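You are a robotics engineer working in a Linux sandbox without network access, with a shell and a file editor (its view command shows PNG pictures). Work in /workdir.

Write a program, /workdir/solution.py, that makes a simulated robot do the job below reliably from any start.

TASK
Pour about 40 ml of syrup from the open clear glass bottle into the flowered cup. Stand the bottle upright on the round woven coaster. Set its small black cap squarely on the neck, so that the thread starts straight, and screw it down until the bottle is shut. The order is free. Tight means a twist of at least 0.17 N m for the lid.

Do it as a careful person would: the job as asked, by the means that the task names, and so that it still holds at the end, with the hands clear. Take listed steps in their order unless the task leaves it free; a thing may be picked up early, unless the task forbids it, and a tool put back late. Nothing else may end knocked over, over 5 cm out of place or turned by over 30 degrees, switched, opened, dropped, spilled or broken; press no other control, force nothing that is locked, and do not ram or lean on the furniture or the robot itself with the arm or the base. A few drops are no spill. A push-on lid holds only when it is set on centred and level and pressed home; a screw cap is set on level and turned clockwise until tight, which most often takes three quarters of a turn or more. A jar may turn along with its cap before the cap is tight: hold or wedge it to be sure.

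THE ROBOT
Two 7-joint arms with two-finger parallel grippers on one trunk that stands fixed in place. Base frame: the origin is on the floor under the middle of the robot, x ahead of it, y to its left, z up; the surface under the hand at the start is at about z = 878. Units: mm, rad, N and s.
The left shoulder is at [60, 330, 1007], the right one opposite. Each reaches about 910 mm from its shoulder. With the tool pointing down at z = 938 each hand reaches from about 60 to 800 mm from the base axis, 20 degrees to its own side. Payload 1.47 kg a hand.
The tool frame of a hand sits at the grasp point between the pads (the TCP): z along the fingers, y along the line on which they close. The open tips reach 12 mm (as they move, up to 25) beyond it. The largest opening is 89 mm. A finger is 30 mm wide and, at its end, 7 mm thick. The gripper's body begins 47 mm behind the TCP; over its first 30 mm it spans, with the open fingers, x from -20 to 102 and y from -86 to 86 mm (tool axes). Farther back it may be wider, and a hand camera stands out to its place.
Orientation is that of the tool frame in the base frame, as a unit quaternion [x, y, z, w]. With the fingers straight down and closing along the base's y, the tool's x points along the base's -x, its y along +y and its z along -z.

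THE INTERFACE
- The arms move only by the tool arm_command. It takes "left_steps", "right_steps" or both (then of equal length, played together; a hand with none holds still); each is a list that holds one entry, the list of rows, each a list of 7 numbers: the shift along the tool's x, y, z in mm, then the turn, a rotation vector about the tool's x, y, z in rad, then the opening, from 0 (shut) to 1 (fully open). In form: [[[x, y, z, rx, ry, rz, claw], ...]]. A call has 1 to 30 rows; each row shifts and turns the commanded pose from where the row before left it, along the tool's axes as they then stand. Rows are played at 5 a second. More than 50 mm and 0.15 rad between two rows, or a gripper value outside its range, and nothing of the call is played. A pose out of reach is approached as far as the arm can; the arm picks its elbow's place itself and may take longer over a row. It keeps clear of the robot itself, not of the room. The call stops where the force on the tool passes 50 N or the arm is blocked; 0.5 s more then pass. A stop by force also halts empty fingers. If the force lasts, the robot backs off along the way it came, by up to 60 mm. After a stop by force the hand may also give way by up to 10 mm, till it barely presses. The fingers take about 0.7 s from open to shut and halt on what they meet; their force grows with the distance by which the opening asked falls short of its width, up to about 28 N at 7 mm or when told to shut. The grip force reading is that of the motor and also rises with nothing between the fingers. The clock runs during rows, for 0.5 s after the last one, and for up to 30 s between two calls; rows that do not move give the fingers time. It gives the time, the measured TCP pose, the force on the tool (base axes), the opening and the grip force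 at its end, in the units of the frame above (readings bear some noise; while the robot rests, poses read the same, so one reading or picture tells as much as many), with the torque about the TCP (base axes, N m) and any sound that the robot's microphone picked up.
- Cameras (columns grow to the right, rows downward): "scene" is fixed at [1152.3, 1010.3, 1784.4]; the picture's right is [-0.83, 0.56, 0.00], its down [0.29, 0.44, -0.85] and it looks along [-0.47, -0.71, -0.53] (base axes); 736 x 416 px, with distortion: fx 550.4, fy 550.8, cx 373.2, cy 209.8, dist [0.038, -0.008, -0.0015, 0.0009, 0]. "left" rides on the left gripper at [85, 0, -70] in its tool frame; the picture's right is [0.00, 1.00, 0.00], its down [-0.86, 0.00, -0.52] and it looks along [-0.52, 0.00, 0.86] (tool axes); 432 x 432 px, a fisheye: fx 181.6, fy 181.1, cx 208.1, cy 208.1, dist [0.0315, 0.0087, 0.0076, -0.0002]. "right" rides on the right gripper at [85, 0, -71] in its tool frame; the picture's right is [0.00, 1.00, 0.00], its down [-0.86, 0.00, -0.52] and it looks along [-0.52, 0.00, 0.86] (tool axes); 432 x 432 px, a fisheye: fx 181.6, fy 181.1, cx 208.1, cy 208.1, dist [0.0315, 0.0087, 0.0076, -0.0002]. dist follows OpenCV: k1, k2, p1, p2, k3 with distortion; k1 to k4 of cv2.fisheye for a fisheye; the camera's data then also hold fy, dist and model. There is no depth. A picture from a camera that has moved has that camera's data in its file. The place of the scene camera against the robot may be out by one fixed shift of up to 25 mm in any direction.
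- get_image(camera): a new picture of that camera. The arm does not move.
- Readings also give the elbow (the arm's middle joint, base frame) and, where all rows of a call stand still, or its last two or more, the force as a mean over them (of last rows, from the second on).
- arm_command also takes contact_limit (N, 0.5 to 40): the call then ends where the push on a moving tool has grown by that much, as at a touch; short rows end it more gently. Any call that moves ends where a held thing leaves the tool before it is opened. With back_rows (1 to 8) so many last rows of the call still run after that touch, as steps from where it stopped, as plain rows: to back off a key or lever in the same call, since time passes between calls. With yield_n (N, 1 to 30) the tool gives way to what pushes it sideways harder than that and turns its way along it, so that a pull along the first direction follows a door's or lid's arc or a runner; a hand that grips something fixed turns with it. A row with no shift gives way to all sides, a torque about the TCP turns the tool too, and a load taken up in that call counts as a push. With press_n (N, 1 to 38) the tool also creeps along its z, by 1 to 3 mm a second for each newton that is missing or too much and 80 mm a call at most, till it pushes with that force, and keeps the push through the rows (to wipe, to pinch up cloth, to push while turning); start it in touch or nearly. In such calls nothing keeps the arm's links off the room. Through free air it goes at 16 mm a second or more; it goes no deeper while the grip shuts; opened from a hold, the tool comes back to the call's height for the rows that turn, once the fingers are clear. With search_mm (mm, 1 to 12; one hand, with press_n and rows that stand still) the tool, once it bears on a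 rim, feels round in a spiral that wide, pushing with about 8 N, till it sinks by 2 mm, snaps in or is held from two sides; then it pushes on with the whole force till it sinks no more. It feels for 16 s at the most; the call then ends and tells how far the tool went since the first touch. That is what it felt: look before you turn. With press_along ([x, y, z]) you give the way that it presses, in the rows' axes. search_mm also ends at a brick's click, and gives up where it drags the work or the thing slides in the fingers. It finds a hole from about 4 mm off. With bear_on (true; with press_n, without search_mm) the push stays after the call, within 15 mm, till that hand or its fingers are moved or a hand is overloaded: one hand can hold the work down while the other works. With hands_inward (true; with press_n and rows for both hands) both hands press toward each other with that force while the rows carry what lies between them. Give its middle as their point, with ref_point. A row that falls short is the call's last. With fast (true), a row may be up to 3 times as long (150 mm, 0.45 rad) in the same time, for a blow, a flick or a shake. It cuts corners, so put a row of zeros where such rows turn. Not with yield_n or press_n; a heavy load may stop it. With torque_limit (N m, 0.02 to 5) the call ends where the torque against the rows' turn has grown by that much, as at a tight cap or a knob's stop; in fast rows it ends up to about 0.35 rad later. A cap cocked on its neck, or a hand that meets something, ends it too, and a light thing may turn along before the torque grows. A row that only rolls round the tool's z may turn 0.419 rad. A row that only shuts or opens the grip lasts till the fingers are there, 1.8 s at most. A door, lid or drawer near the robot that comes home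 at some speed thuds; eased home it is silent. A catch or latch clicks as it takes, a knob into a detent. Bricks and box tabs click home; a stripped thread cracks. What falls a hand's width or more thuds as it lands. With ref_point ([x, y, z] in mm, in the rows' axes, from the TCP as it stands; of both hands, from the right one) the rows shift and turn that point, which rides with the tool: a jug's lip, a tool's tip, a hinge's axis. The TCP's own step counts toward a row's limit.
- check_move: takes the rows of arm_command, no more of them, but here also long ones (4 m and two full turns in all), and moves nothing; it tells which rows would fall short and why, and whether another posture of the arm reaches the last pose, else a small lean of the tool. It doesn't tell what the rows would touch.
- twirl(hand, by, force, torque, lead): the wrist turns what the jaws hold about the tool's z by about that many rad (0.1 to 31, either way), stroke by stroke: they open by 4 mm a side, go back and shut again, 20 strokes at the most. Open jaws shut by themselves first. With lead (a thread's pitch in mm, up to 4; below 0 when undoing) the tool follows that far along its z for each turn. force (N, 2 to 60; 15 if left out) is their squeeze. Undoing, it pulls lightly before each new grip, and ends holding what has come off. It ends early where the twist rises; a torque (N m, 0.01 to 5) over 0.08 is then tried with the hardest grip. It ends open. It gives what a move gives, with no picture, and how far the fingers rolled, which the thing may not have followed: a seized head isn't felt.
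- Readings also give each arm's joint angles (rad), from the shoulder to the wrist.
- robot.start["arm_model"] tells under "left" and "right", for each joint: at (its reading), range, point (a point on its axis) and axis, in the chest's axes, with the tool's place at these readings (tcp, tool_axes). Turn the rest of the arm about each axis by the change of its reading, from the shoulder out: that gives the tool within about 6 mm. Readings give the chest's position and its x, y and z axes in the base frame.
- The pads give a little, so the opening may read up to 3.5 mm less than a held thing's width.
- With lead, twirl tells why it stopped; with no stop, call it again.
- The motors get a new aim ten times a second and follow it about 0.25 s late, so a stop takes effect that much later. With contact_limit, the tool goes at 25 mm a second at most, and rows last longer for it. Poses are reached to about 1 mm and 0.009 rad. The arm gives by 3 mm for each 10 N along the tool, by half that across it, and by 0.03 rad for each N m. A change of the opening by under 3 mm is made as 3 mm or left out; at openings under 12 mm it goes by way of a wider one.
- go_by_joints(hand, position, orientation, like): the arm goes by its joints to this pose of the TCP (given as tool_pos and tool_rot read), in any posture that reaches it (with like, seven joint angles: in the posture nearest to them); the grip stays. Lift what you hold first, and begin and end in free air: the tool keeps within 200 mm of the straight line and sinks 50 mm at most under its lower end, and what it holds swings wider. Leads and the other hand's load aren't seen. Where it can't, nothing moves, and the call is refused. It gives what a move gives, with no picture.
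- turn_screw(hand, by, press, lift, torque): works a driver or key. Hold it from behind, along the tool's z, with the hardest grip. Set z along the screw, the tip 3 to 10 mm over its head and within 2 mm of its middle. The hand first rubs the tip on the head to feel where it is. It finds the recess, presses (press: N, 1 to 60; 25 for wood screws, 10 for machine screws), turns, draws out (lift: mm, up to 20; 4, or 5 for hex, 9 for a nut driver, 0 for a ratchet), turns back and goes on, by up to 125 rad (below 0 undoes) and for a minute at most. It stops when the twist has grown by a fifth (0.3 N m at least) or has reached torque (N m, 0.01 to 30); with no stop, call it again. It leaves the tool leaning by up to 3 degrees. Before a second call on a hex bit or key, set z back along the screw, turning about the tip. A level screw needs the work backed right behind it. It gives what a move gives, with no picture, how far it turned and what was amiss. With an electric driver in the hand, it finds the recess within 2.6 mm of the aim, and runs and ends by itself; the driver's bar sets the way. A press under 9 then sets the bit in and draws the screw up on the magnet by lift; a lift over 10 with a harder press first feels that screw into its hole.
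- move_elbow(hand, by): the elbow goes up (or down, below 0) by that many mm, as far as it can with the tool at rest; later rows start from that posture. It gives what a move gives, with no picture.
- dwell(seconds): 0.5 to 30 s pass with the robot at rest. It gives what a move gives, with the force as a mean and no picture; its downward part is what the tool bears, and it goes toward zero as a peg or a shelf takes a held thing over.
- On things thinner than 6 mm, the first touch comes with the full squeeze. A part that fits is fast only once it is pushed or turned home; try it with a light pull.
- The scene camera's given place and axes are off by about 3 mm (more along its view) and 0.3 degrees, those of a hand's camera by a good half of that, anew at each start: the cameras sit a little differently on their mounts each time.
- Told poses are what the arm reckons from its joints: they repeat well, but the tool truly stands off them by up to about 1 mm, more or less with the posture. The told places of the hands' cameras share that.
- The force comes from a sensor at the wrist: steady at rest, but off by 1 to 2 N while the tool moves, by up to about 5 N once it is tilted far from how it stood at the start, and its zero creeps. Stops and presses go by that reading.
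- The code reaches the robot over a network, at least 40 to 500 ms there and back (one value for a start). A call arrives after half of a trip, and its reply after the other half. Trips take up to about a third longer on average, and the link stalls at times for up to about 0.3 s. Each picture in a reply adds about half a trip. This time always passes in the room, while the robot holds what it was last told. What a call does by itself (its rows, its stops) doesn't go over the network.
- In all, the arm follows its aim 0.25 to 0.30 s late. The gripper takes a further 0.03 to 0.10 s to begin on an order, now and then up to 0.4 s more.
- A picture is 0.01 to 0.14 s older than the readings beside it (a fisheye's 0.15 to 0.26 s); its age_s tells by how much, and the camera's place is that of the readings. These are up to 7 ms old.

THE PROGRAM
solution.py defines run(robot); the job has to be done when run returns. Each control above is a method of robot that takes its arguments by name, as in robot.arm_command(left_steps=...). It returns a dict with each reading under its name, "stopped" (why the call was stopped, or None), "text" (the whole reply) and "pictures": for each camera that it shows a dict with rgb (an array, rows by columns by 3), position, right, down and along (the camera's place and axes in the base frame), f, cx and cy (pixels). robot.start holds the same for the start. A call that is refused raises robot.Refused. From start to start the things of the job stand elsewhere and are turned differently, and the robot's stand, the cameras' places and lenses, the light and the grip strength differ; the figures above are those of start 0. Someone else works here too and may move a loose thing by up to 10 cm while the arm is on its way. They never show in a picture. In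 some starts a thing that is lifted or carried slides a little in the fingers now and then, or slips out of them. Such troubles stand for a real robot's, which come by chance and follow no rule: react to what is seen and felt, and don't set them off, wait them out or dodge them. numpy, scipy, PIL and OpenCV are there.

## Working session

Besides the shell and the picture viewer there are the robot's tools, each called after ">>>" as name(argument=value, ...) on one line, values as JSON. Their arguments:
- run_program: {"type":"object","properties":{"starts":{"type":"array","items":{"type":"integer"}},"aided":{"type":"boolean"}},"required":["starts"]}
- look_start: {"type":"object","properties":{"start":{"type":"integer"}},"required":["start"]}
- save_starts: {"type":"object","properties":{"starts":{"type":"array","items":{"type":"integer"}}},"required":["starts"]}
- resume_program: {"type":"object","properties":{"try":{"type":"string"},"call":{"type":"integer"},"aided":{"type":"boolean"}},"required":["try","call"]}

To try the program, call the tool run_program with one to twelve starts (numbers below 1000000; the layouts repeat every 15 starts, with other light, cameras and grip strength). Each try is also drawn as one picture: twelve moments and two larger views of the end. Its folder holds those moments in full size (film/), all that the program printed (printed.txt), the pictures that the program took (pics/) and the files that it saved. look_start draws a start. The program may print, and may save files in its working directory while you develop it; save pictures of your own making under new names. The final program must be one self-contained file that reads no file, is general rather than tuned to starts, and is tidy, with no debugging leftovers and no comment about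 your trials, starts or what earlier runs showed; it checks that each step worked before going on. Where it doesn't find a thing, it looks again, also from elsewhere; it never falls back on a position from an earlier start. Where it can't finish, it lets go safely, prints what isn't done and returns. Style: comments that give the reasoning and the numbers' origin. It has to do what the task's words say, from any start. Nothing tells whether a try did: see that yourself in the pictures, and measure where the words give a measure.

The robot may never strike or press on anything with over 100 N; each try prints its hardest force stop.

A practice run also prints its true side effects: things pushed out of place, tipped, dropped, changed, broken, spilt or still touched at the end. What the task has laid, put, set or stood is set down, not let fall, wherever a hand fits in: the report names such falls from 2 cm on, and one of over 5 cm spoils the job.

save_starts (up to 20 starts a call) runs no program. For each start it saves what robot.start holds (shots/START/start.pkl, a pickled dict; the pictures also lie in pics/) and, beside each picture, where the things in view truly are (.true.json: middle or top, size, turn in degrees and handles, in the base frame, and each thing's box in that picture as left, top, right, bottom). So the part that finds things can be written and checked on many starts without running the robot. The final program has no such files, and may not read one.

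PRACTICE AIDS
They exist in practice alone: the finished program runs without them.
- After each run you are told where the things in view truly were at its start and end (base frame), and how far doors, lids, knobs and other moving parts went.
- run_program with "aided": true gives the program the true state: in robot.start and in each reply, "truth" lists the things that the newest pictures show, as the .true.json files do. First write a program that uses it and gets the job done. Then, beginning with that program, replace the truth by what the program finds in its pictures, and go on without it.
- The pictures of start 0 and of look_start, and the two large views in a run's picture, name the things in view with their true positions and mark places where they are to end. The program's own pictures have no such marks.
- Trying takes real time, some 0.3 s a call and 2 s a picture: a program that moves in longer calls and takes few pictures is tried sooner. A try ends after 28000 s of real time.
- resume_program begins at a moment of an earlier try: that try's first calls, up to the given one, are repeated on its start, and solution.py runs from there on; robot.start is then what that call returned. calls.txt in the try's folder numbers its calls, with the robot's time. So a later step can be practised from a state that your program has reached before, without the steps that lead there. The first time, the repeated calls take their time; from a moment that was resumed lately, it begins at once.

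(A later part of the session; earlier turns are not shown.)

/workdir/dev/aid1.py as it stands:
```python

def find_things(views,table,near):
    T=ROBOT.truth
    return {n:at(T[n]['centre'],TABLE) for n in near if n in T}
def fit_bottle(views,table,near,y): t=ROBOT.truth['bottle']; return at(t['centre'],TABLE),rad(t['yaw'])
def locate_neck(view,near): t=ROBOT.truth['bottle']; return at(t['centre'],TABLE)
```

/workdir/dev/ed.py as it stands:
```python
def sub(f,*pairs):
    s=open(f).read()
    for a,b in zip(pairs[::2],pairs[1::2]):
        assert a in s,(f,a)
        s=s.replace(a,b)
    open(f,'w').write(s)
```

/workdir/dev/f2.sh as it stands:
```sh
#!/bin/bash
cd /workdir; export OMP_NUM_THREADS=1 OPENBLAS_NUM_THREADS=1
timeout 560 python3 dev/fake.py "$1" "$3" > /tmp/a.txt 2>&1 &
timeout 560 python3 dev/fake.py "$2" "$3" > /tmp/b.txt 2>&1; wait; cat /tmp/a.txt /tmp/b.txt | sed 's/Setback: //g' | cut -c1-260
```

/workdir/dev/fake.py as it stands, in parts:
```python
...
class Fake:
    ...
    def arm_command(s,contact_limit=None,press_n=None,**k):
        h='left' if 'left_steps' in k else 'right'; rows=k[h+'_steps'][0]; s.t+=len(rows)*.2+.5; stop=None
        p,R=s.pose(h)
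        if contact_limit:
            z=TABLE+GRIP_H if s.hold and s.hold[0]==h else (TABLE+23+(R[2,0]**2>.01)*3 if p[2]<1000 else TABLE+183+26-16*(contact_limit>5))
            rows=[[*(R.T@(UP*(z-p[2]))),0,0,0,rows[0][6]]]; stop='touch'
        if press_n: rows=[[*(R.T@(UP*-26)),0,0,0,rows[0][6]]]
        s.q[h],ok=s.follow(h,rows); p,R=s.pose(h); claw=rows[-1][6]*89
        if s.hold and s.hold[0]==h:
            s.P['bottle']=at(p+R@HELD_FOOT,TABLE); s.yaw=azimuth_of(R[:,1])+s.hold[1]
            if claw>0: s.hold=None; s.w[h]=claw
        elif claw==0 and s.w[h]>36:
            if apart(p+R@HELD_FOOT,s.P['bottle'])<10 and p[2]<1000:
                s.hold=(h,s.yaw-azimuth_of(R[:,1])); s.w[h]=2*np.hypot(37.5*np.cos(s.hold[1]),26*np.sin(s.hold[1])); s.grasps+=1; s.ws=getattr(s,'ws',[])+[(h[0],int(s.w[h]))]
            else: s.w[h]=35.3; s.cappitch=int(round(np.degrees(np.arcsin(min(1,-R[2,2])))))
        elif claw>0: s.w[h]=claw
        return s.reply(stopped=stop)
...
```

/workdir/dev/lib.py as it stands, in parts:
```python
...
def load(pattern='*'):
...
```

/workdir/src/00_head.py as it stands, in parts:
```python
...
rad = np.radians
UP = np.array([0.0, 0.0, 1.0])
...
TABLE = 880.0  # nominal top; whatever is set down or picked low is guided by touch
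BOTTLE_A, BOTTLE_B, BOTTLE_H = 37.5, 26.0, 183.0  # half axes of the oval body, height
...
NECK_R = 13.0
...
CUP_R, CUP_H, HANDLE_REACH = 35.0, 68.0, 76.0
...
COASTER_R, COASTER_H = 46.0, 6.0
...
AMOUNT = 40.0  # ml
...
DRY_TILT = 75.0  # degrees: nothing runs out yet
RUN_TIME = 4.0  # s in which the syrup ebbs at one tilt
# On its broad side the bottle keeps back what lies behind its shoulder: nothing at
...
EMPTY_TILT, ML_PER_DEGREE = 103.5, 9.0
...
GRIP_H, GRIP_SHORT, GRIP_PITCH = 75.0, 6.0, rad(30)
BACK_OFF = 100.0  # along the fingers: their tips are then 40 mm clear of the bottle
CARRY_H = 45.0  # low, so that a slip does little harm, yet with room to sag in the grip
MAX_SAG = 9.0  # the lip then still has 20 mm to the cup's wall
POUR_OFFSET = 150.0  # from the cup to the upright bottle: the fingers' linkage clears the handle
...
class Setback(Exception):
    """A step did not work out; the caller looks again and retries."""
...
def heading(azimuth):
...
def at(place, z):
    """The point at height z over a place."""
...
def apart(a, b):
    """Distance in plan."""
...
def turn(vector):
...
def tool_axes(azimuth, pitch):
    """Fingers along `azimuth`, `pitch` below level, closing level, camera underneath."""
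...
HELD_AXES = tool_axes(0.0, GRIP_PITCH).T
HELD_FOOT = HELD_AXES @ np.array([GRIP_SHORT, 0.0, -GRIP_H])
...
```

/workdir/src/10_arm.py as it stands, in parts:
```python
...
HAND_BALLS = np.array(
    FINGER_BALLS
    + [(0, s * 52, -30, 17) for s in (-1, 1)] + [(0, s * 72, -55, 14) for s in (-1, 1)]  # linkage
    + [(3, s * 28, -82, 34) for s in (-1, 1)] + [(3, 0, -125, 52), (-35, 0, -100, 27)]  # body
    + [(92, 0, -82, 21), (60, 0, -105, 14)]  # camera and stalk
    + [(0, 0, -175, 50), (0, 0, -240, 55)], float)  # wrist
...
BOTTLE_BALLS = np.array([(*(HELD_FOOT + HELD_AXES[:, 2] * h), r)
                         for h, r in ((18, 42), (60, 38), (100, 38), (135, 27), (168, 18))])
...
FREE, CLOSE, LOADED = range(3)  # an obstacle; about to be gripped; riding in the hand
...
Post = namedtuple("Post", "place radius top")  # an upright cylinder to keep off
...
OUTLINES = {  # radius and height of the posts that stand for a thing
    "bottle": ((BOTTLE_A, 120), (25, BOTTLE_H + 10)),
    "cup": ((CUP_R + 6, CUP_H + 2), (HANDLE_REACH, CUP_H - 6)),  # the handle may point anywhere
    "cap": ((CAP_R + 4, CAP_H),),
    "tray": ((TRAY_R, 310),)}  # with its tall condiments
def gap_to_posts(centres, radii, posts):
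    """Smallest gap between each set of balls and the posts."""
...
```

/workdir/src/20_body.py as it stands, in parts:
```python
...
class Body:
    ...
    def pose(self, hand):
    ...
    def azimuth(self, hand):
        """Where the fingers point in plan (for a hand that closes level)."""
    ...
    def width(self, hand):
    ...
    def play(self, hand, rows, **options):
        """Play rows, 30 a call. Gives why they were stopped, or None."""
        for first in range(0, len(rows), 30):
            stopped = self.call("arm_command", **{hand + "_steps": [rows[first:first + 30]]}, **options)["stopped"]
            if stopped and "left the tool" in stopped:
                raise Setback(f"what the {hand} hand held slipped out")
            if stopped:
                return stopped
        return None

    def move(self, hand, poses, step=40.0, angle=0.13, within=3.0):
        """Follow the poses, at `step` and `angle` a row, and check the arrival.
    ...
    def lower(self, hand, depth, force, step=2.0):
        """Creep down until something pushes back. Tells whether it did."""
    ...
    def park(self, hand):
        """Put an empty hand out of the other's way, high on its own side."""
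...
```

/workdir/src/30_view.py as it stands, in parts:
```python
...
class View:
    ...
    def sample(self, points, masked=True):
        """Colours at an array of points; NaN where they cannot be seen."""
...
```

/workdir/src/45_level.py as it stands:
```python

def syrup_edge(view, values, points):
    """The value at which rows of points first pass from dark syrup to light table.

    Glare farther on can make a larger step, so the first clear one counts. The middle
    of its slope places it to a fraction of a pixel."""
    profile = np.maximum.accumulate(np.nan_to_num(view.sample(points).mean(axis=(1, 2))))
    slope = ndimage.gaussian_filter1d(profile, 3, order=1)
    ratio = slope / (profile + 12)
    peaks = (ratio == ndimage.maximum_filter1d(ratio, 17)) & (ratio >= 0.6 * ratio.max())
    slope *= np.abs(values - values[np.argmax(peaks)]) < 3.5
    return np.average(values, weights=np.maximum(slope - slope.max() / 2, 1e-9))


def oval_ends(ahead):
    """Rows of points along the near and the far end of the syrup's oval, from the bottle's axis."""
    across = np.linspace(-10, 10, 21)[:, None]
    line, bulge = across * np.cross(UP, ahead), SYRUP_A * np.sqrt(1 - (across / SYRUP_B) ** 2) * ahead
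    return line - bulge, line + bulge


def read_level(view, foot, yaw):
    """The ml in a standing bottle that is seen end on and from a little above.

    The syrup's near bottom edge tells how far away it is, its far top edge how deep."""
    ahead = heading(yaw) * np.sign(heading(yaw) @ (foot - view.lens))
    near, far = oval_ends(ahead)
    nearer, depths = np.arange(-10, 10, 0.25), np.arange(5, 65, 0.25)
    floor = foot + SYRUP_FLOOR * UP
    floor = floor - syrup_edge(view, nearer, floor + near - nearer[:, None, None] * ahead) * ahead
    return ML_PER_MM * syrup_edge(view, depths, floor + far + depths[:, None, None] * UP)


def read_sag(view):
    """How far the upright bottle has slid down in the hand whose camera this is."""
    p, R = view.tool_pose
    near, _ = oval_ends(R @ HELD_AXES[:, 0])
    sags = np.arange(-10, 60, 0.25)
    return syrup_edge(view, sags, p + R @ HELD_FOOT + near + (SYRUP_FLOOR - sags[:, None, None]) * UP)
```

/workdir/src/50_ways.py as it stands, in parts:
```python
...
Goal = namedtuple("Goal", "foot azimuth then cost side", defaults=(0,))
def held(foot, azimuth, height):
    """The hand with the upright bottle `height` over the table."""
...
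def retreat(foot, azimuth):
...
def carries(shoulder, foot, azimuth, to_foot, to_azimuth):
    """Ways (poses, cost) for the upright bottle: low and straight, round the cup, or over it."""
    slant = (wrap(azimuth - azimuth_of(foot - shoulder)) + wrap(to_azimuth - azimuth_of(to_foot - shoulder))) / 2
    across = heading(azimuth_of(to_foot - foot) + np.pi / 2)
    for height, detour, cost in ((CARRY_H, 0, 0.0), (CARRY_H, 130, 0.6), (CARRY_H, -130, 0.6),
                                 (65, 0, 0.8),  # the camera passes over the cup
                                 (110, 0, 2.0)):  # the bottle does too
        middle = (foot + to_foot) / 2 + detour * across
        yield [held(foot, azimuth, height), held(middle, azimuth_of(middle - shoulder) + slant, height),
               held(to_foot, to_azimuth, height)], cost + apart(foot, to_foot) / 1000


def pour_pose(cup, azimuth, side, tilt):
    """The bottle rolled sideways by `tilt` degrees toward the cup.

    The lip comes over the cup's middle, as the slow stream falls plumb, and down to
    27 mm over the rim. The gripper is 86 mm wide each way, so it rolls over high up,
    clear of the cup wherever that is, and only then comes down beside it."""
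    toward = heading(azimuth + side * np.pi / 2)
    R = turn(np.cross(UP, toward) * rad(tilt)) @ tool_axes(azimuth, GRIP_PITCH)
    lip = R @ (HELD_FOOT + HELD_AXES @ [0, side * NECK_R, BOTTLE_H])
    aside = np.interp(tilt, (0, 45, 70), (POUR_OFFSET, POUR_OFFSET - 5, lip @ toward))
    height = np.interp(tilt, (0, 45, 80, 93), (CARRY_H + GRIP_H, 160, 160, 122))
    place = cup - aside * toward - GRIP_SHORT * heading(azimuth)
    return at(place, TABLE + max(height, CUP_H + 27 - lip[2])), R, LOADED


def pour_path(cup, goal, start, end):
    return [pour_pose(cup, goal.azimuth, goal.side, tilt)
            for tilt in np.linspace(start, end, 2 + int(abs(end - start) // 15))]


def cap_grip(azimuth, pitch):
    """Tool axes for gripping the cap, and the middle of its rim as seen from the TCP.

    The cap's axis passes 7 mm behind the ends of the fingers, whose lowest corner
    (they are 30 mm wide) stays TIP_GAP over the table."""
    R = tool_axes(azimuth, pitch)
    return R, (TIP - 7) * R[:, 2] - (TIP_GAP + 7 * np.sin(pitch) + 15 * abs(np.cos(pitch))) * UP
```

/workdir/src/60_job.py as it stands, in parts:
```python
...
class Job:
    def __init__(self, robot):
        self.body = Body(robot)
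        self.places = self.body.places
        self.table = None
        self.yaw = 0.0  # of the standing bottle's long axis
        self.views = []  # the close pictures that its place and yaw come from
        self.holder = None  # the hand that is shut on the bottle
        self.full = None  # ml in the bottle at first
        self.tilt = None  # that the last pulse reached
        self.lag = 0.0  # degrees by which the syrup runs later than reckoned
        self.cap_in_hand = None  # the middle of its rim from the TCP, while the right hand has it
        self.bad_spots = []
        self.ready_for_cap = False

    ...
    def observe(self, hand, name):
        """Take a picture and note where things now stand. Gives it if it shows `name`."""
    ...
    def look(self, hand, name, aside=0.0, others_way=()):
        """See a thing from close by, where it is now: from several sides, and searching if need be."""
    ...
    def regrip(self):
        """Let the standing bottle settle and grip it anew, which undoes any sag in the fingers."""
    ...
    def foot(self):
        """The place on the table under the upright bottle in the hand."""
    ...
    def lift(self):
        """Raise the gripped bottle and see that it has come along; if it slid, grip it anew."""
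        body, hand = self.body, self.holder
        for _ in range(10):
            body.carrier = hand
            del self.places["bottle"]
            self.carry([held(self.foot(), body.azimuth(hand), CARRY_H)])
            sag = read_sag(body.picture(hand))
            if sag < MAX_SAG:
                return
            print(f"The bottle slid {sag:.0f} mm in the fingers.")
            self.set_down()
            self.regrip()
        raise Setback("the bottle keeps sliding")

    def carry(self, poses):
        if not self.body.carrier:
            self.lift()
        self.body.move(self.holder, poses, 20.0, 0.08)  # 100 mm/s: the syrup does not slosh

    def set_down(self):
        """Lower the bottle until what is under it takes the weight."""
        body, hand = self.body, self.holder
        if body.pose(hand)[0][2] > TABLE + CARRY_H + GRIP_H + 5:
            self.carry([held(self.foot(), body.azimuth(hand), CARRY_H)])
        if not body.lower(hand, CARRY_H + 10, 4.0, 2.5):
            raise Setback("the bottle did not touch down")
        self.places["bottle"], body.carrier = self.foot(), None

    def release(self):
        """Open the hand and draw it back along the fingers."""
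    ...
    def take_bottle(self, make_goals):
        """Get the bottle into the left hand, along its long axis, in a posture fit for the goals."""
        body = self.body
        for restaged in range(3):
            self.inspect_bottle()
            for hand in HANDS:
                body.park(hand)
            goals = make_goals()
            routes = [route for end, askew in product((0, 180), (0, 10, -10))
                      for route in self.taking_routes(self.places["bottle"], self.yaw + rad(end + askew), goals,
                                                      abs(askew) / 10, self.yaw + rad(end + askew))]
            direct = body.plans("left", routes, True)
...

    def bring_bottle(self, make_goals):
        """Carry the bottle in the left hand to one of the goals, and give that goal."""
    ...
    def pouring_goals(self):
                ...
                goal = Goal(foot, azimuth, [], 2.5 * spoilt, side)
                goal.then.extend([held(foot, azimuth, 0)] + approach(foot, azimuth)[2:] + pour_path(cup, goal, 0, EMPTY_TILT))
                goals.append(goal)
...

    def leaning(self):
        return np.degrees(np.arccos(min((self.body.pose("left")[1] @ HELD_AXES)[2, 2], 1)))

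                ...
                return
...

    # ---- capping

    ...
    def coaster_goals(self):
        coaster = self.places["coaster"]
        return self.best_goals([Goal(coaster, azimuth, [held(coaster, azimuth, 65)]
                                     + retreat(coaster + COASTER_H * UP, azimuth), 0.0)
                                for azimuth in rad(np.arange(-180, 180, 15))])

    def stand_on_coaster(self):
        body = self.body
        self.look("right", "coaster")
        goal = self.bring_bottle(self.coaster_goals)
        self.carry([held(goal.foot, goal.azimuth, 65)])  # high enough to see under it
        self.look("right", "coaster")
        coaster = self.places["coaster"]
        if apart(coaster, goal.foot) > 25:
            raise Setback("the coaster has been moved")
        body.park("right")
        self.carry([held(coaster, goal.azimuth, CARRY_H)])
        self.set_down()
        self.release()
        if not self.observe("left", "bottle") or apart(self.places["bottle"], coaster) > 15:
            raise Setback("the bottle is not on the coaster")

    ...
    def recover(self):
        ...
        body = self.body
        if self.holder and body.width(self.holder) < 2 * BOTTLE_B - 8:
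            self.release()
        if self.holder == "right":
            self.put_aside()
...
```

```bash
cd /workdir && python3 - <<'E'
exec(open('dev/ed.py').read())
s=open('src/50_ways.py').read()
a=s.index('def pour_pose'); b=s.index('def pour_path')
s=s[:a]+'''def pour_pose(cup, azimuth, side, tilt):
    """The bottle rolled sideways by `tilt` degrees toward the cup.

    It begins beside the cup and low, where the table catches it if it slides. Then the
    gripper (86 mm wide each way) climbs past the handle, and the lip comes over the
    cup's middle, as the slow stream falls plumb, and down to 27 mm over the rim."""
    toward = heading(azimuth + side * np.pi / 2)
    R = turn(np.cross(UP, toward) * rad(tilt)) @ tool_axes(azimuth, GRIP_PITCH)
    lip = R @ (HELD_FOOT + HELD_AXES @ [0, side * NECK_R, BOTTLE_H])
    aside = np.interp(tilt, (0, 60, 85), (POUR_OFFSET, POUR_OFFSET, lip @ toward))
    height = np.interp(tilt, (0, 45, DRY_TILT, 85, 93), (GRIP_H + CARRY_H, GRIP_H + CARRY_H, 150, 150, 122))
    place = cup - aside * toward - GRIP_SHORT * heading(azimuth)
    return at(place, TABLE + max(height, CUP_H + 27 - lip[2])), R, LOADED


'''+s[b:]
open('src/50_ways.py','w').write(s)
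sub('src/00_head.py','CARRY_H = 45.0','CARRY_H = 25.0')
E
sed -i 's/for tilt in (45,60/for tilt in (0,15,30,45,52,60/' /tmp/t.py; cat > /tmp/t.py <<'E'
exec(open('/workdir/dev/lib.py').read())
cup=np.array([600.,0,TABLE]); post=[Post(cup,r,TABLE+h) for r,h in OUTLINES['cup']]
for tilt in (0,15,30,45,52,60,70,75,80,85,88,92,96,100,103.5,106):
    p,R,_=pour_pose(cup,0.,1,tilt)
    B=p+BOTTLE_BALLS[:,:3]@R.T; H=p+HAND_BALLS[:,:3]@R.T
    lip=p+R@(HELD_FOOT+HELD_AXES@[0,NECK_R,BOTTLE_H])
    print(tilt,p.round(),lip.round(),[round(float(gap_to_posts(B[None,k:k+1],BOTTLE_BALLS[k,3],post)[0])) for k in range(5)],gap_to_posts(H[None],HAND_BALLS[:,3],post).round(), (H[:,2]-HAND_BALLS[:,3]-TABLE).min().round())
E
python3 /tmp/t.py
```

```text
0 [ 594. -150.  980.] [ 600. -137. 1088.] [32, 39, 59, 96, 132] [30.] 40.0
15 [ 594. -150.  980.] [ 600. -109. 1081.] [47, 43, 54, 85, 119] [22.] 42.0
30 [ 594. -150.  980.] [ 600.  -85. 1067.] [60, 47, 48, 73, 104] [16.] 46.0
45 [ 594. -150.  980.] [ 600.  -64. 1047.] [72, 51, 41, 59, 86] [7.] 50.0
52 [ 594. -150.  992.] [ 600.  -57. 1048.] [78, 57, 47, 64, 87] [12.] 58.0
60 [ 594. -150. 1005.] [ 600.  -50. 1048.] [86, 65, 54, 69, 87] [18.] 62.0
70 [ 594. -132. 1022.] [ 600.  -26. 1046.] [83, 65, 56, 72, 86] [17.] 69.0
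75 [ 594. -125. 1030.] [ 600.  -17. 1045.] [85, 67, 60, 72, 86] [18.] 74.0
80 [ 594. -117. 1030.] [ 600.   -8. 1036.] [83, 64, 56, 65, 78] [14.] 70.0
85 [ 594. -109. 1030.] [ 600.    0. 1026.] [80, 61, 53, 59, 70] [11.] 67.0
88 [ 594. -108. 1020.] [ 600.    0. 1010.] [75, 52, 41, 45, 55] [6.] 55.0
92 [ 594. -107. 1006.] [600.   0. 989.] [68, 41, 25, 27, 34] [8.] 39.0
96 [ 594. -106. 1002.] [600.   0. 978.] [67, 38, 20, 19, 24] [7.] 34.0
100 [ 594. -104. 1007.] [600.   0. 975.] [70, 42, 22, 19, 22] [9.] 37.0
103.5 [ 594. -102. 1013.] [600.   0. 975.] [75, 47, 27, 22, 23] [12.] 42.0
106 [ 594. -100. 1017.] [600.   0. 975.] [79, 50, 30, 24, 24] [14.] 46.0
```

```bash
cd /workdir && python3 - <<'E'
exec(open('dev/ed.py').read())
sub('src/50_ways.py',"(0, 45, DRY_TILT, 85, 93)","(0, 40, DRY_TILT, 85, 93)",
'''    """Ways (poses, cost) for the upright bottle: low and straight, round the cup, or over it."""''',
'''    """Ways (poses, cost) for the upright bottle: low and straight, round the cup, or over it.

    They end 15 mm higher, so that a bottle that has slid down still clears the coaster."""''',
"(65, 0, 0.8),  # the camera","(65, 0, 2.0),  # the camera","(110, 0, 2.0)):","(110, 0, 4.0)):",
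"held(to_foot, to_azimuth, height)], cost","held(to_foot, to_azimuth, height + 15)], cost",
'''def cap_grip(''','''def pulse_tilts(left, amount):
    """The tilt in each row of a pulse that pours about `amount` of the `left` ml.

    The tilt follows the falling level, which keeps the stream even, so the number of
    rows sets the amount. The way out is twice as quick as the way in."""
    rows = int(np.clip(round(amount / ML_PER_ROW), 1, 10))
    running = np.interp(left - ML_PER_ROW * np.arange(rows), *BRINK) + PAST_BRINK
    return [*np.arange(running[0], DRY_TILT, -2.5)[:0:-1], *running, *np.arange(running[-1] - 5, DRY_TILT, -5), DRY_TILT]


def cap_grip(''')
s=open('src/00_head.py').read()
a=s.index('RUN_TIME = '); b=s.index('HOVER = ')
s=s[:a]+'''# On its broad side the bottle holds back what lies behind its shoulder. With so many
# ml in it, the syrup starts to run at these tilts; a little past them, at 15 ml/s.
BRINK = (30, 55, 70, 85, 100, 130, 200), (102.7, 98.8, 96.9, 95.4, 94.2, 92.3, 88.0)
PAST_BRINK, ML_PER_ROW = 4.0, 3.0
'''+s[b:]
open('src/00_head.py','w').write(s)
sub('src/20_body.py','''            if stopped and "left the tool" in stopped:
                raise Setback(f"what the {hand} hand held slipped out")
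''','')
s=open('src/60_job.py').read()
a=s.index('    def leaning(self):'); b=s.index('    # ---- capping')
s=s[:a]+'''    def roll_upright(self, cup, goal):
        """Roll the bottle back; if its foot touches the table it has slid, so go higher."""
        body = self.body
        for higher in np.arange(0, 120, 12.0):
            tilt = np.degrees(np.arccos(min((body.pose("left")[1] @ HELD_AXES)[2, 2], 1)))
            path = [(p + higher * UP, R) for p, R, _ in pour_path(cup, goal, tilt, 0)]
            if higher:
                body.play("left", body.rows("left", path[:1], 6.0, 0.08))
            if not body.play("left", body.rows("left", path[1:], 5.0, 0.08), contact_limit=10):
                return

    def pulse(self, goal, tilts):
        """Tip the bottle over the cup, through the tilts, and stand it on the table again."""
        body, cup = self.body, self.places["cup"]
        self.lift()
        try:
            body.move("left", pour_path(cup, goal, 0, DRY_TILT), 10.0, 0.08)
            if not self.observe("right", "cup") or apart(cup, self.places["cup"]) > 20:
                raise Setback("the cup is not under the lip")
            cup = self.places["cup"]
            # In and out go in one call, so that the network has no say in how long it runs.
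            body.move("left", [pour_pose(cup, goal.azimuth, goal.side, tilt) for tilt in tilts], 30.0, 0.1)
        finally:
            self.roll_upright(cup, goal)
        self.set_down()

    def pour(self):
        """Pour in short pulses and read the level after each, so as to creep up on the amount."""
        self.look("right", "cup")
        goal = self.bring_bottle(self.pouring_goals)
        planned = self.places["cup"]
        self.set_down()
        self.look("right", "cup", others_way=goal.then)
        if apart(planned, self.places["cup"]) > 15:
            raise Setback("the cup has been moved")
        for _ in range(8):
            self.regrip()
            left = read_level(self.views[-1], self.places["bottle"], self.yaw)
            self.full = self.full or left
            missing = AMOUNT - (self.full - left)
            print(f"{self.full - left:.1f} ml poured, {left:.1f} ml left.")
            if missing < 2.5:
                return
            # A pulse may give half as much again as reckoned, so large ones aim short.
            self.pulse(goal, pulse_tilts(left, min(missing, 3 + missing * 2 / 3)))
        raise Setback("the syrup does not run")

'''+s[b:]
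open('src/60_job.py','w').write(s)
sub('src/60_job.py','''        self.tilt = None  # that the last pulse reached
        self.lag = 0.0  # degrees by which the syrup runs later than reckoned
''','',"pour_path(cup, goal, 0, EMPTY_TILT)","pour_path(cup, goal, 0, 105)",
"self.body.move(self.holder, poses, 20.0, 0.08)  # 100 mm/s: the syrup does not slosh","self.body.move(self.holder, poses, 10.0, 0.06)  # 50 mm/s: no sloshing, and a slip does not topple it",
'''        if body.pose(hand)[0][2] > TABLE + CARRY_H + GRIP_H + 5:
            self.carry([held(self.foot(), body.azimuth(hand), CARRY_H)])
        if not body.lower(hand, CARRY_H + 10, 4.0, 2.5):
''','''        if not body.lower(hand, body.pose(hand)[0][2] - GRIP_H - TABLE + 10, 4.0, 2.5):
''',
'''        self.carry([held(goal.foot, goal.azimuth, 65)])  # high enough to see under it
        self.look("right", "coaster")
        coaster = self.places["coaster"]
        if apart(coaster, goal.foot) > 25:
            raise Setback("the coaster has been moved")
        body.park("right")
        self.carry([held(coaster, goal.azimuth, CARRY_H)])
        self.set_down()
        self.release()
        if not self.observe("left", "bottle") or apart(self.places["bottle"], coaster) > 15:
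''','''        self.set_down()
        self.release()
        if not self.observe("left", "bottle") or apart(self.places["bottle"], self.places["coaster"]) > 15:
''',
'''Goal(coaster, azimuth, [held(coaster, azimuth, 65)]
                                     + retreat(coaster + COASTER_H * UP, azimuth), 0.0)''','''Goal(coaster, azimuth, retreat(coaster + COASTER_H * UP, azimuth), 0.0)''',
'''        body = self.body
        self.look("right", "coaster")
        goal = self.bring_bottle(self.coaster_goals)''','''        self.look("right", "coaster")
        self.bring_bottle(self.coaster_goals)''',
'''        if self.holder and body.width(self.holder) < 2 * BOTTLE_B - 8:
            self.release()
''','''        if self.holder and body.width(self.holder) < 2 * BOTTLE_B - 6:  # it has slid to its shoulder, or out
            if body.carrier and body.width(self.holder) > NECK_R:
                self.set_down()
            self.release()
''')
s=open('src/45_level.py').read()
a=s.index('def syrup_edge'); b=s.index('def oval_ends')
s=s[:a]+'''def syrup_edge(view, values, points, entering):
    """The value at which rows of points first pass from light table into dark syrup, or out of it.

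    Glare farther on can make a larger step, so the first clear one counts. The middle
    of its slope places it to a fraction of a pixel."""
    extreme = np.fmin if entering else np.fmax
    profile = np.nan_to_num(extreme.accumulate(view.sample(points).mean(axis=(1, 2))))
    slope = np.abs(ndimage.gaussian_filter1d(profile, 3, order=1))
    ratio = slope / (profile + 12)
    peaks = (ratio == ndimage.maximum_filter1d(ratio, 17)) & (ratio >= 0.6 * ratio.max())
    slope *= np.abs(values - values[np.argmax(peaks)]) < 3.5
    return np.average(values, weights=np.maximum(slope - slope.max() / 2, 1e-9))


'''+s[b:]
open('src/45_level.py','w').write(s)
sub('src/45_level.py',"* ahead) * ahead","* ahead, False) * ahead","depths[:, None, None] * UP)","depths[:, None, None] * UP, False)",
"np.arange(-10, 60, 0.25)","np.arange(CARRY_H + 8, -12, -0.25)","None]) * UP)","None]) * UP, True)")
E
cat > /tmp/t.py <<'E'
exec(open('/workdir/dev/lib.py').read())
CARRY_H=45
for run,table,L in load('0[12][08]*'):
    o=[]
    for s,h,v,T,t,tag in L:
        if s.endswith('lift'):
            p,R=v.tool_pose; true=(p+R@HELD_FOOT)[2]-(T['bottle']['centre'][2]-91.5); o.append(f'{true:.0f}:{read_sag(v):.0f}')
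    print(run,*o)
E
python3 /tmp/t.py
```

```text
010_start1
010_start13
018_start16 0:2 0:1 0:1 -0:0 -0:1 0:-0
018_start19 1:-4 0:-2 0:-2 1:-2 -0:-2 0:-2 -1:-1
020_start15 0:1 33:33 -1:-1 -0:-0 37:36 -1:-1 0:1 -1:0 41:39 1:2 -0:1 0:3
020_start17 -0:-1 0:-1 0:-1 -1:-1 -1:-1 1:-1 -0:-0 0:-1 -0:-1 -1:-1 -0:-1 0:-0
020_start18 -0:1 0:-1 0:-1 -1:-2 -0:-1 -0:-2 -0:-1 37:34 0:-1
020_start20 -1:-5 -0:4 0:4 -0:4 -0:4 0:4 1:4 0:4 0:4 -0:3 0:4 1:5
```

```bash
cd /workdir && python3 - <<'E'
exec(open('dev/ed.py').read())
sub('src/00_head.py',"MAX_SAG = 9.0","MAX_SAG = 12.0")
sub('dev/fake.py',"        if contact_limit:\n","        if contact_limit and contact_limit<9:\n")
E
dev/f2.sh 'range(0,15,2)' 'range(1,15,2)' '[0]'; dev/build.sh dev/logger.py dev/aid1.py
```

```text
0 0 None cpu 12 sim 264 pics 26 [('l', 52), ('l', 52), ('l', 52), ('l', 52), ('l', 52)] 90 [] 
2 0 None cpu 26 sim 280 pics 31 [('r', 53), ('l', 52), ('l', 52), ('l', 52), ('l', 52), ('l', 52)] 90 [] 
4 0 None cpu 28 sim 294 pics 31 [('l', 73), ('l', 52), ('l', 52), ('l', 52), ('l', 52), ('l', 52)] 90 [] 
6 0 None cpu 13 sim 235 pics 26 [('l', 52), ('l', 52), ('l', 52), ('l', 52), ('l', 52)] 90 [] 
8 0 None cpu 25 sim 289 pics 31 [('r', 64), ('l', 52), ('l', 52), ('l', 52), ('l', 52), ('l', 52)] 75 [] 
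10 0 None cpu 27 sim 272 pics 31 [('r', 52), ('l', 52), ('l', 52), ('l', 52), ('l', 52), ('l', 52)] 75 [] 
12 0 None cpu 23 sim 286 pics 31 [('r', 53), ('l', 52), ('l', 52), ('l', 52), ('l', 52), ('l', 52)] 90 [] 
14 0 None cpu 27 sim 289 pics 31 [('r', 53), ('l', 52), ('l', 52), ('l', 52), ('l', 52), ('l', 52)] 90 [] 
1 0 None cpu 13 sim 227 pics 26 [('l', 52), ('l', 52), ('l', 52), ('l', 52), ('l', 52)] 90 [] 
3 0 None cpu 28 sim 291 pics 31 [('r', 52), ('l', 52), ('l', 52), ('l', 52), ('l', 52), ('l', 52)] 90 [] 
5 0 None cpu 29 sim 299 pics 31 [('r', 58), ('l', 52), ('l', 52), ('l', 52), ('l', 52), ('l', 52)] 75 [] 
7 0 None cpu 29 sim 290 pics 31 [('r', 52), ('l', 52), ('l', 52), ('l', 52), ('l', 52), ('l', 52)] 90 [] 
9 0 None cpu 26 sim 297 pics 31 [('r', 64), ('l', 52), ('l', 52), ('l', 52), ('l', 52), ('l', 52)] 75 [] 
11 0 None cpu 11 sim 265 pics 26 [('l', 52), ('l', 52), ('l', 52), ('l', 52), ('l', 52)] 90 [] 
13 0 None cpu 11 sim 244 pics 26 [('l', 52), ('l', 52), ('l', 52), ('l', 52), ('l', 52)] 90 [] 
```

>>> run_program(starts=[21,22,23,24,25,26,27,28,29,33], aided=true)

```text
start 21: the program ran to its end; ended at 299 s after 154 calls; force stops 0; side effects: none; picture: runs/021_start21/film.png
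truly, at the start (base frame, mm): syrup bottle middle [494.0, -184.0, 971.0], turned -52.0 degrees; floral cup middle [697.0, 186.0, 914.0], turned 41.0 degrees; woven coaster middle [515.0, 24.0, 883.0], turned 5.0 degrees
truly, at the end (base frame, mm): syrup bottle middle [515.0, 23.0, 977.0], turned -106.0 degrees; floral cup middle [697.0, 186.0, 914.0], turned 41.0 degrees; woven coaster middle [515.0, 24.0, 883.0], turned 5.0 degrees; lid middle [515.0, 23.0, 1061.0], turned 13.0 degrees
truly, parts that move: salt mill top turns from 0 (shut) to 360 (open) degrees: 0 at the start, 0 to 0 on the way, 0 at the end
0.0 ml poured, 92.0 ml left.
34.1 ml poured, 57.9 ml left.
38.7 ml poured, 53.4 ml left.
  132 263.8 cap>screw_cap twirl the twist at the wrist rose to the torque asked for {'fingers rolled': 4.468, 'strokes': 4} 
calls 154 time 299.2

start 22: the program ran to its end; ended at 347 s after 188 calls; force stops 0; side effects: none; picture: runs/021_start22/film.png
truly, at the start (base frame, mm): syrup bottle middle [759.0, 76.0, 971.0], turned -122.0 degrees; floral cup middle [658.0, 292.0, 914.0], turned -28.0 degrees; woven coaster middle [476.0, -67.0, 883.0], turned 167.0 degrees
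truly, at the end (base frame, mm): syrup bottle middle [477.0, -66.0, 977.0], turned -105.0 degrees; floral cup middle [658.0, 292.0, 914.0], turned -28.0 degrees; woven coaster middle [476.0, -67.0, 883.0], turned 167.0 degrees; lid middle [477.0, -66.0, 1061.0], turned -2.0 degrees
truly, parts that move: salt mill top turns from 0 (shut) to 360 (open) degrees: 0 at the start, 0 to 0 on the way, 0 at the end; turntable turns from 0 (shut) to 360 (open) degrees: 0 at the start, 0 to 0 on the way, 0 at the end
0.0 ml poured, 106.9 ml left.
31.7 ml poured, 75.3 ml left.
41.0 ml poured, 65.9 ml left.
  162 306.9 cap>screw_cap twirl the twist at the wrist rose to the torque asked for {'fingers rolled': 4.52, 'strokes': 5} 
calls 188 time 346.7

start 23: the program ran to its end; ended at 343 s after 206 calls; force stops 0; side effects: none; picture: runs/021_start23/film.png
truly, at the start (base frame, mm): syrup bottle middle [771.0, -39.0, 971.0], turned -71.0 degrees; floral cup middle [678.0, 75.0, 914.0], turned 99.0 degrees; woven coaster middle [347.0, -55.0, 883.0], turned 137.0 degrees; lid middle [530.0, -100.0, 891.0], turned -90.0 degrees
truly, at the end (base frame, mm): syrup bottle middle [347.0, -55.0, 977.0], turned -100.0 degrees; floral cup middle [678.0, 75.0, 914.0], turned 99.0 degrees; woven coaster middle [347.0, -55.0, 883.0], turned 137.0 degrees; lid middle [347.0, -55.0, 1061.0], turned -13.0 degrees
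truly, parts that move: salt mill top turns from 0 (shut) to 360 (open) degrees: 0 at the start, 0 to 0 on the way, 0 at the end; turntable turns from 0 (shut) to 360 (open) degrees: 0 at the start, 0 to 0 on the way, 0 at the end
The bottle slid 24 mm in the fingers.
The bottle slid 23 mm in the fingers.
0.0 ml poured, 98.3 ml left.
35.4 ml poured, 63.0 ml left.
42.2 ml poured, 56.1 ml left.
  184 311.9 cap>screw_cap twirl the twist at the wrist rose to the torque asked for {'fingers rolled': 4.416, 'strokes': 4} 
calls 206 time 342.5

start 24: the program ran to its end; ended at 382 s after 207 calls; force stops 0; side effects: none; picture: runs/021_start24/film.png
truly, at the start (base frame, mm): syrup bottle middle [885.0, -90.0, 971.0], turned -99.0 degrees; floral cup middle [697.0, 297.0, 914.0], turned 70.0 degrees; woven coaster middle [417.0, -32.0, 883.0], turned 139.0 degrees; lid middle [530.0, -100.0, 891.0], turned -90.0 degrees
truly, at the end (base frame, mm): syrup bottle middle [417.0, -30.0, 977.0], turned -77.0 degrees; floral cup middle [697.0, 297.0, 914.0], turned 70.0 degrees; woven coaster middle [417.0, -32.0, 883.0], turned 139.0 degrees; lid middle [417.0, -30.0, 1061.0], turned 5.0 degrees
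truly, parts that move: salt mill top turns from 0 (shut) to 360 (open) degrees: 0 at the start, 0 to 0 on the way, 0 at the end; turntable turns from 0 (shut) to 360 (open) degrees: 0 at the start, 0 to 0 on the way, 0 at the end
0.0 ml poured, 70.6 ml left.
26.8 ml poured, 43.7 ml left.
37.2 ml poured, 33.3 ml left.
39.0 ml poured, 31.5 ml left.
  185 351.7 cap>screw_cap twirl the twist at the wrist rose to the torque asked for {'fingers rolled': 4.433, 'strokes': 4} 
calls 207 time 381.8

start 25: the program ran to its end; ended at 328 s after 187 calls; force stops 0; side effects: none; picture: runs/021_start25/film.png
truly, at the start (base frame, mm): syrup bottle middle [683.0, -347.0, 971.0], turned -133.0 degrees; floral cup middle [589.0, 69.0, 914.0], turned -60.0 degrees; woven coaster middle [392.0, -112.0, 883.0], turned 84.0 degrees; lid middle [580.0, -200.0, 891.0], turned -90.0 degrees
truly, at the end (base frame, mm): syrup bottle middle [393.0, -111.0, 977.0], turned -105.0 degrees; floral cup middle [589.0, 69.0, 914.0], turned -60.0 degrees; woven coaster middle [392.0, -112.0, 883.0], turned 84.0 degrees; lid middle [393.0, -111.0, 1061.0], turned 1.0 degrees
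0.0 ml poured, 109.4 ml left.
36.0 ml poured, 73.4 ml left.
38.8 ml poured, 70.5 ml left.
  163 295.6 cap>screw_cap twirl the twist at the wrist rose to the torque asked for {'fingers rolled': 3.665, 'strokes': 3} 
calls 187 time 328.3

start 26: the program ran to its end; ended at 412 s after 231 calls; force stops 0; side effects: none; picture: runs/021_start26/film.png
truly, at the start (base frame, mm): syrup bottle middle [799.0, -87.0, 971.0], turned -53.0 degrees; floral cup middle [498.0, 144.0, 914.0], turned -166.0 degrees; woven coaster middle [519.0, -114.0, 883.0], turned -146.0 degrees
truly, at the end (base frame, mm): syrup bottle middle [520.0, -114.0, 977.0], turned -131.0 degrees; floral cup middle [498.0, 144.0, 914.0], turned -166.0 degrees; woven coaster middle [519.0, -114.0, 883.0], turned -146.0 degrees; lid middle [520.0, -114.0, 1061.0], turned 9.0 degrees
truly, parts that move: salt mill top turns from 0 (shut) to 360 (open) degrees: 0 at the start, 0 to 0 on the way, 0 at the end; turntable turns from 0 (shut) to 360 (open) degrees: 0 at the start, 0 to 0 on the way, 0 at the end
The bottle slid 27 mm in the fingers.
The bottle slid 28 mm in the fingers.
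0.0 ml poured, 99.8 ml left.
37.1 ml poured, 62.7 ml left.
The bottle slid 21 mm in the fingers.
35.2 ml poured, 64.6 ml left.
36.6 ml poured, 63.2 ml left.
The bottle slid 24 mm in the fingers.
37.6 ml poured, 62.1 ml left.
  207 371.5 cap>screw_cap twirl the twist at the wrist rose to the torque asked for {'fingers rolled': 4.398, 'strokes': 4} 
calls 231 time 411.5

start 27: the program ran to its end; ended at 390 s after 186 calls; force stops 0; side effects: none; picture: runs/021_start27/film.png
truly, at the start (base frame, mm): syrup bottle middle [779.0, -60.0, 971.0], turned 80.0 degrees; floral cup middle [677.0, 31.0, 914.0], turned 0.0 degrees; woven coaster middle [412.0, -125.0, 883.0], turned -135.0 degrees; lid middle [580.0, -150.0, 891.0], turned -90.0 degrees
truly, at the end (base frame, mm): syrup bottle middle [412.0, -126.0, 977.0], turned 79.0 degrees; floral cup middle [677.0, 31.0, 914.0], turned 0.0 degrees; woven coaster middle [412.0, -125.0, 883.0], turned -135.0 degrees; lid middle [412.0, -126.0, 1061.0], turned -9.0 degrees
truly, parts that move: salt mill top turns from 0 (shut) to 360 (open) degrees: 0 at the start, 0 to 0 on the way, 0 at the end; turntable turns from 0 (shut) to 360 (open) degrees: 0 at the start, 0 to 0 on the way, 0 at the end
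0.0 ml poured, 100.7 ml left.
32.6 ml poured, 68.1 ml left.
40.4 ml poured, 60.2 ml left.
  164 351.6 cap>screw_cap twirl the twist at the wrist rose to the torque asked for {'fingers rolled': 4.381, 'strokes': 4} 
calls 186 time 390.1

start 28: the program ran to its end; ended at 385 s after 199 calls; force stops 0; side effects: none; picture: runs/021_start28/film.png
truly, at the start (base frame, mm): syrup bottle middle [681.0, -244.0, 971.0], turned 3.0 degrees; floral cup middle [575.0, 231.0, 914.0], turned -121.0 degrees; woven coaster middle [411.0, -164.0, 883.0], turned 100.0 degrees; lid middle [580.0, -150.0, 891.0], turned -90.0 degrees
truly, at the end (base frame, mm): syrup bottle middle [411.0, -163.0, 977.0], turned -35.0 degrees; floral cup middle [575.0, 231.0, 914.0], turned -121.0 degrees; woven coaster middle [411.0, -164.0, 883.0], turned 100.0 degrees; lid middle [411.0, -163.0, 1061.0], turned -1.0 degrees
truly, parts that move: salt mill top turns from 0 (shut) to 360 (open) degrees: 0 at the start, 0 to 0 on the way, 0 at the end
The bottle slid 25 mm in the fingers.
0.0 ml poured, 113.5 ml left.
The bottle slid 24 mm in the fingers.
36.3 ml poured, 77.2 ml left.
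39.6 ml poured, 73.9 ml left.
The bottle slid 24 mm in the fingers.
  163 324.2 cap>screw_cap twirl the twist at the wrist rose to the torque asked for {'fingers rolled': 4.241, 'strokes': 4} 
The bottle slid 23 mm in the fingers.
calls 199 time 384.5

start 29: the program ran to its end; ended at 338 s after 186 calls; force stops 0; side effects: none; picture: runs/021_start29/film.png
truly, at the start (base frame, mm): syrup bottle middle [766.0, 144.0, 971.0], turned 75.0 degrees; floral cup middle [643.0, 332.0, 914.0], turned 123.0 degrees; woven coaster middle [461.0, 115.0, 883.0], turned -45.0 degrees; lid middle [580.0, -100.0, 891.0], turned -90.0 degrees
truly, at the end (base frame, mm): syrup bottle middle [461.0, 115.0, 977.0], turned 96.0 degrees; floral cup middle [643.0, 332.0, 914.0], turned 123.0 degrees; woven coaster middle [461.0, 115.0, 883.0], turned -45.0 degrees; lid middle [461.0, 115.0, 1061.0], turned 7.0 degrees
truly, parts that move: salt mill top turns from 0 (shut) to 360 (open) degrees: 0 at the start, 0 to 0 on the way, 0 at the end; turntable turns from 0 (shut) to 360 (open) degrees: 0 at the start, 0 to 0 on the way, 0 at the end
0.0 ml poured, 88.3 ml left.
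34.2 ml poured, 54.1 ml left.
40.6 ml poured, 47.7 ml left.
  162 301.9 cap>screw_cap twirl the twist at the wrist rose to the torque asked for {'fingers rolled': 3.84, 'strokes': 4} 
calls 186 time 337.8

start 33: the program ran to its end; ended at 410 s after 192 calls; force stops 0; side effects: none; picture: runs/021_start33/film.png
truly, at the start (base frame, mm): syrup bottle middle [790.0, -97.0, 971.0], turned 46.0 degrees; floral cup middle [398.0, 112.0, 914.0], turned -109.0 degrees; woven coaster middle [665.0, -8.0, 883.0], turned -152.0 degrees; lid middle [580.0, -150.0, 891.0], turned -90.0 degrees
truly, at the end (base frame, mm): syrup bottle middle [665.0, -7.0, 977.0], turned 89.0 degrees; floral cup middle [398.0, 112.0, 914.0], turned -109.0 degrees; woven coaster middle [665.0, -8.0, 883.0], turned -152.0 degrees
truly, parts that move: salt mill top turns from 0 (shut) to 360 (open) degrees: 0 at the start, 0 to 0 on the way, 0 at the end; turntable turns from 0 (shut) to 360 (open) degrees: 0 at the start, 0 to 0 on the way, 0 at the end
0.0 ml poured, 92.1 ml left.
32.0 ml poured, 60.1 ml left.
42.0 ml poured, 50.1 ml left.
  167 360.2 cap>screw_cap twirl the twist at the wrist rose to the torque asked for {'fingers rolled': 4.433, 'strokes': 4} 
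calls 192 time 409.8
```

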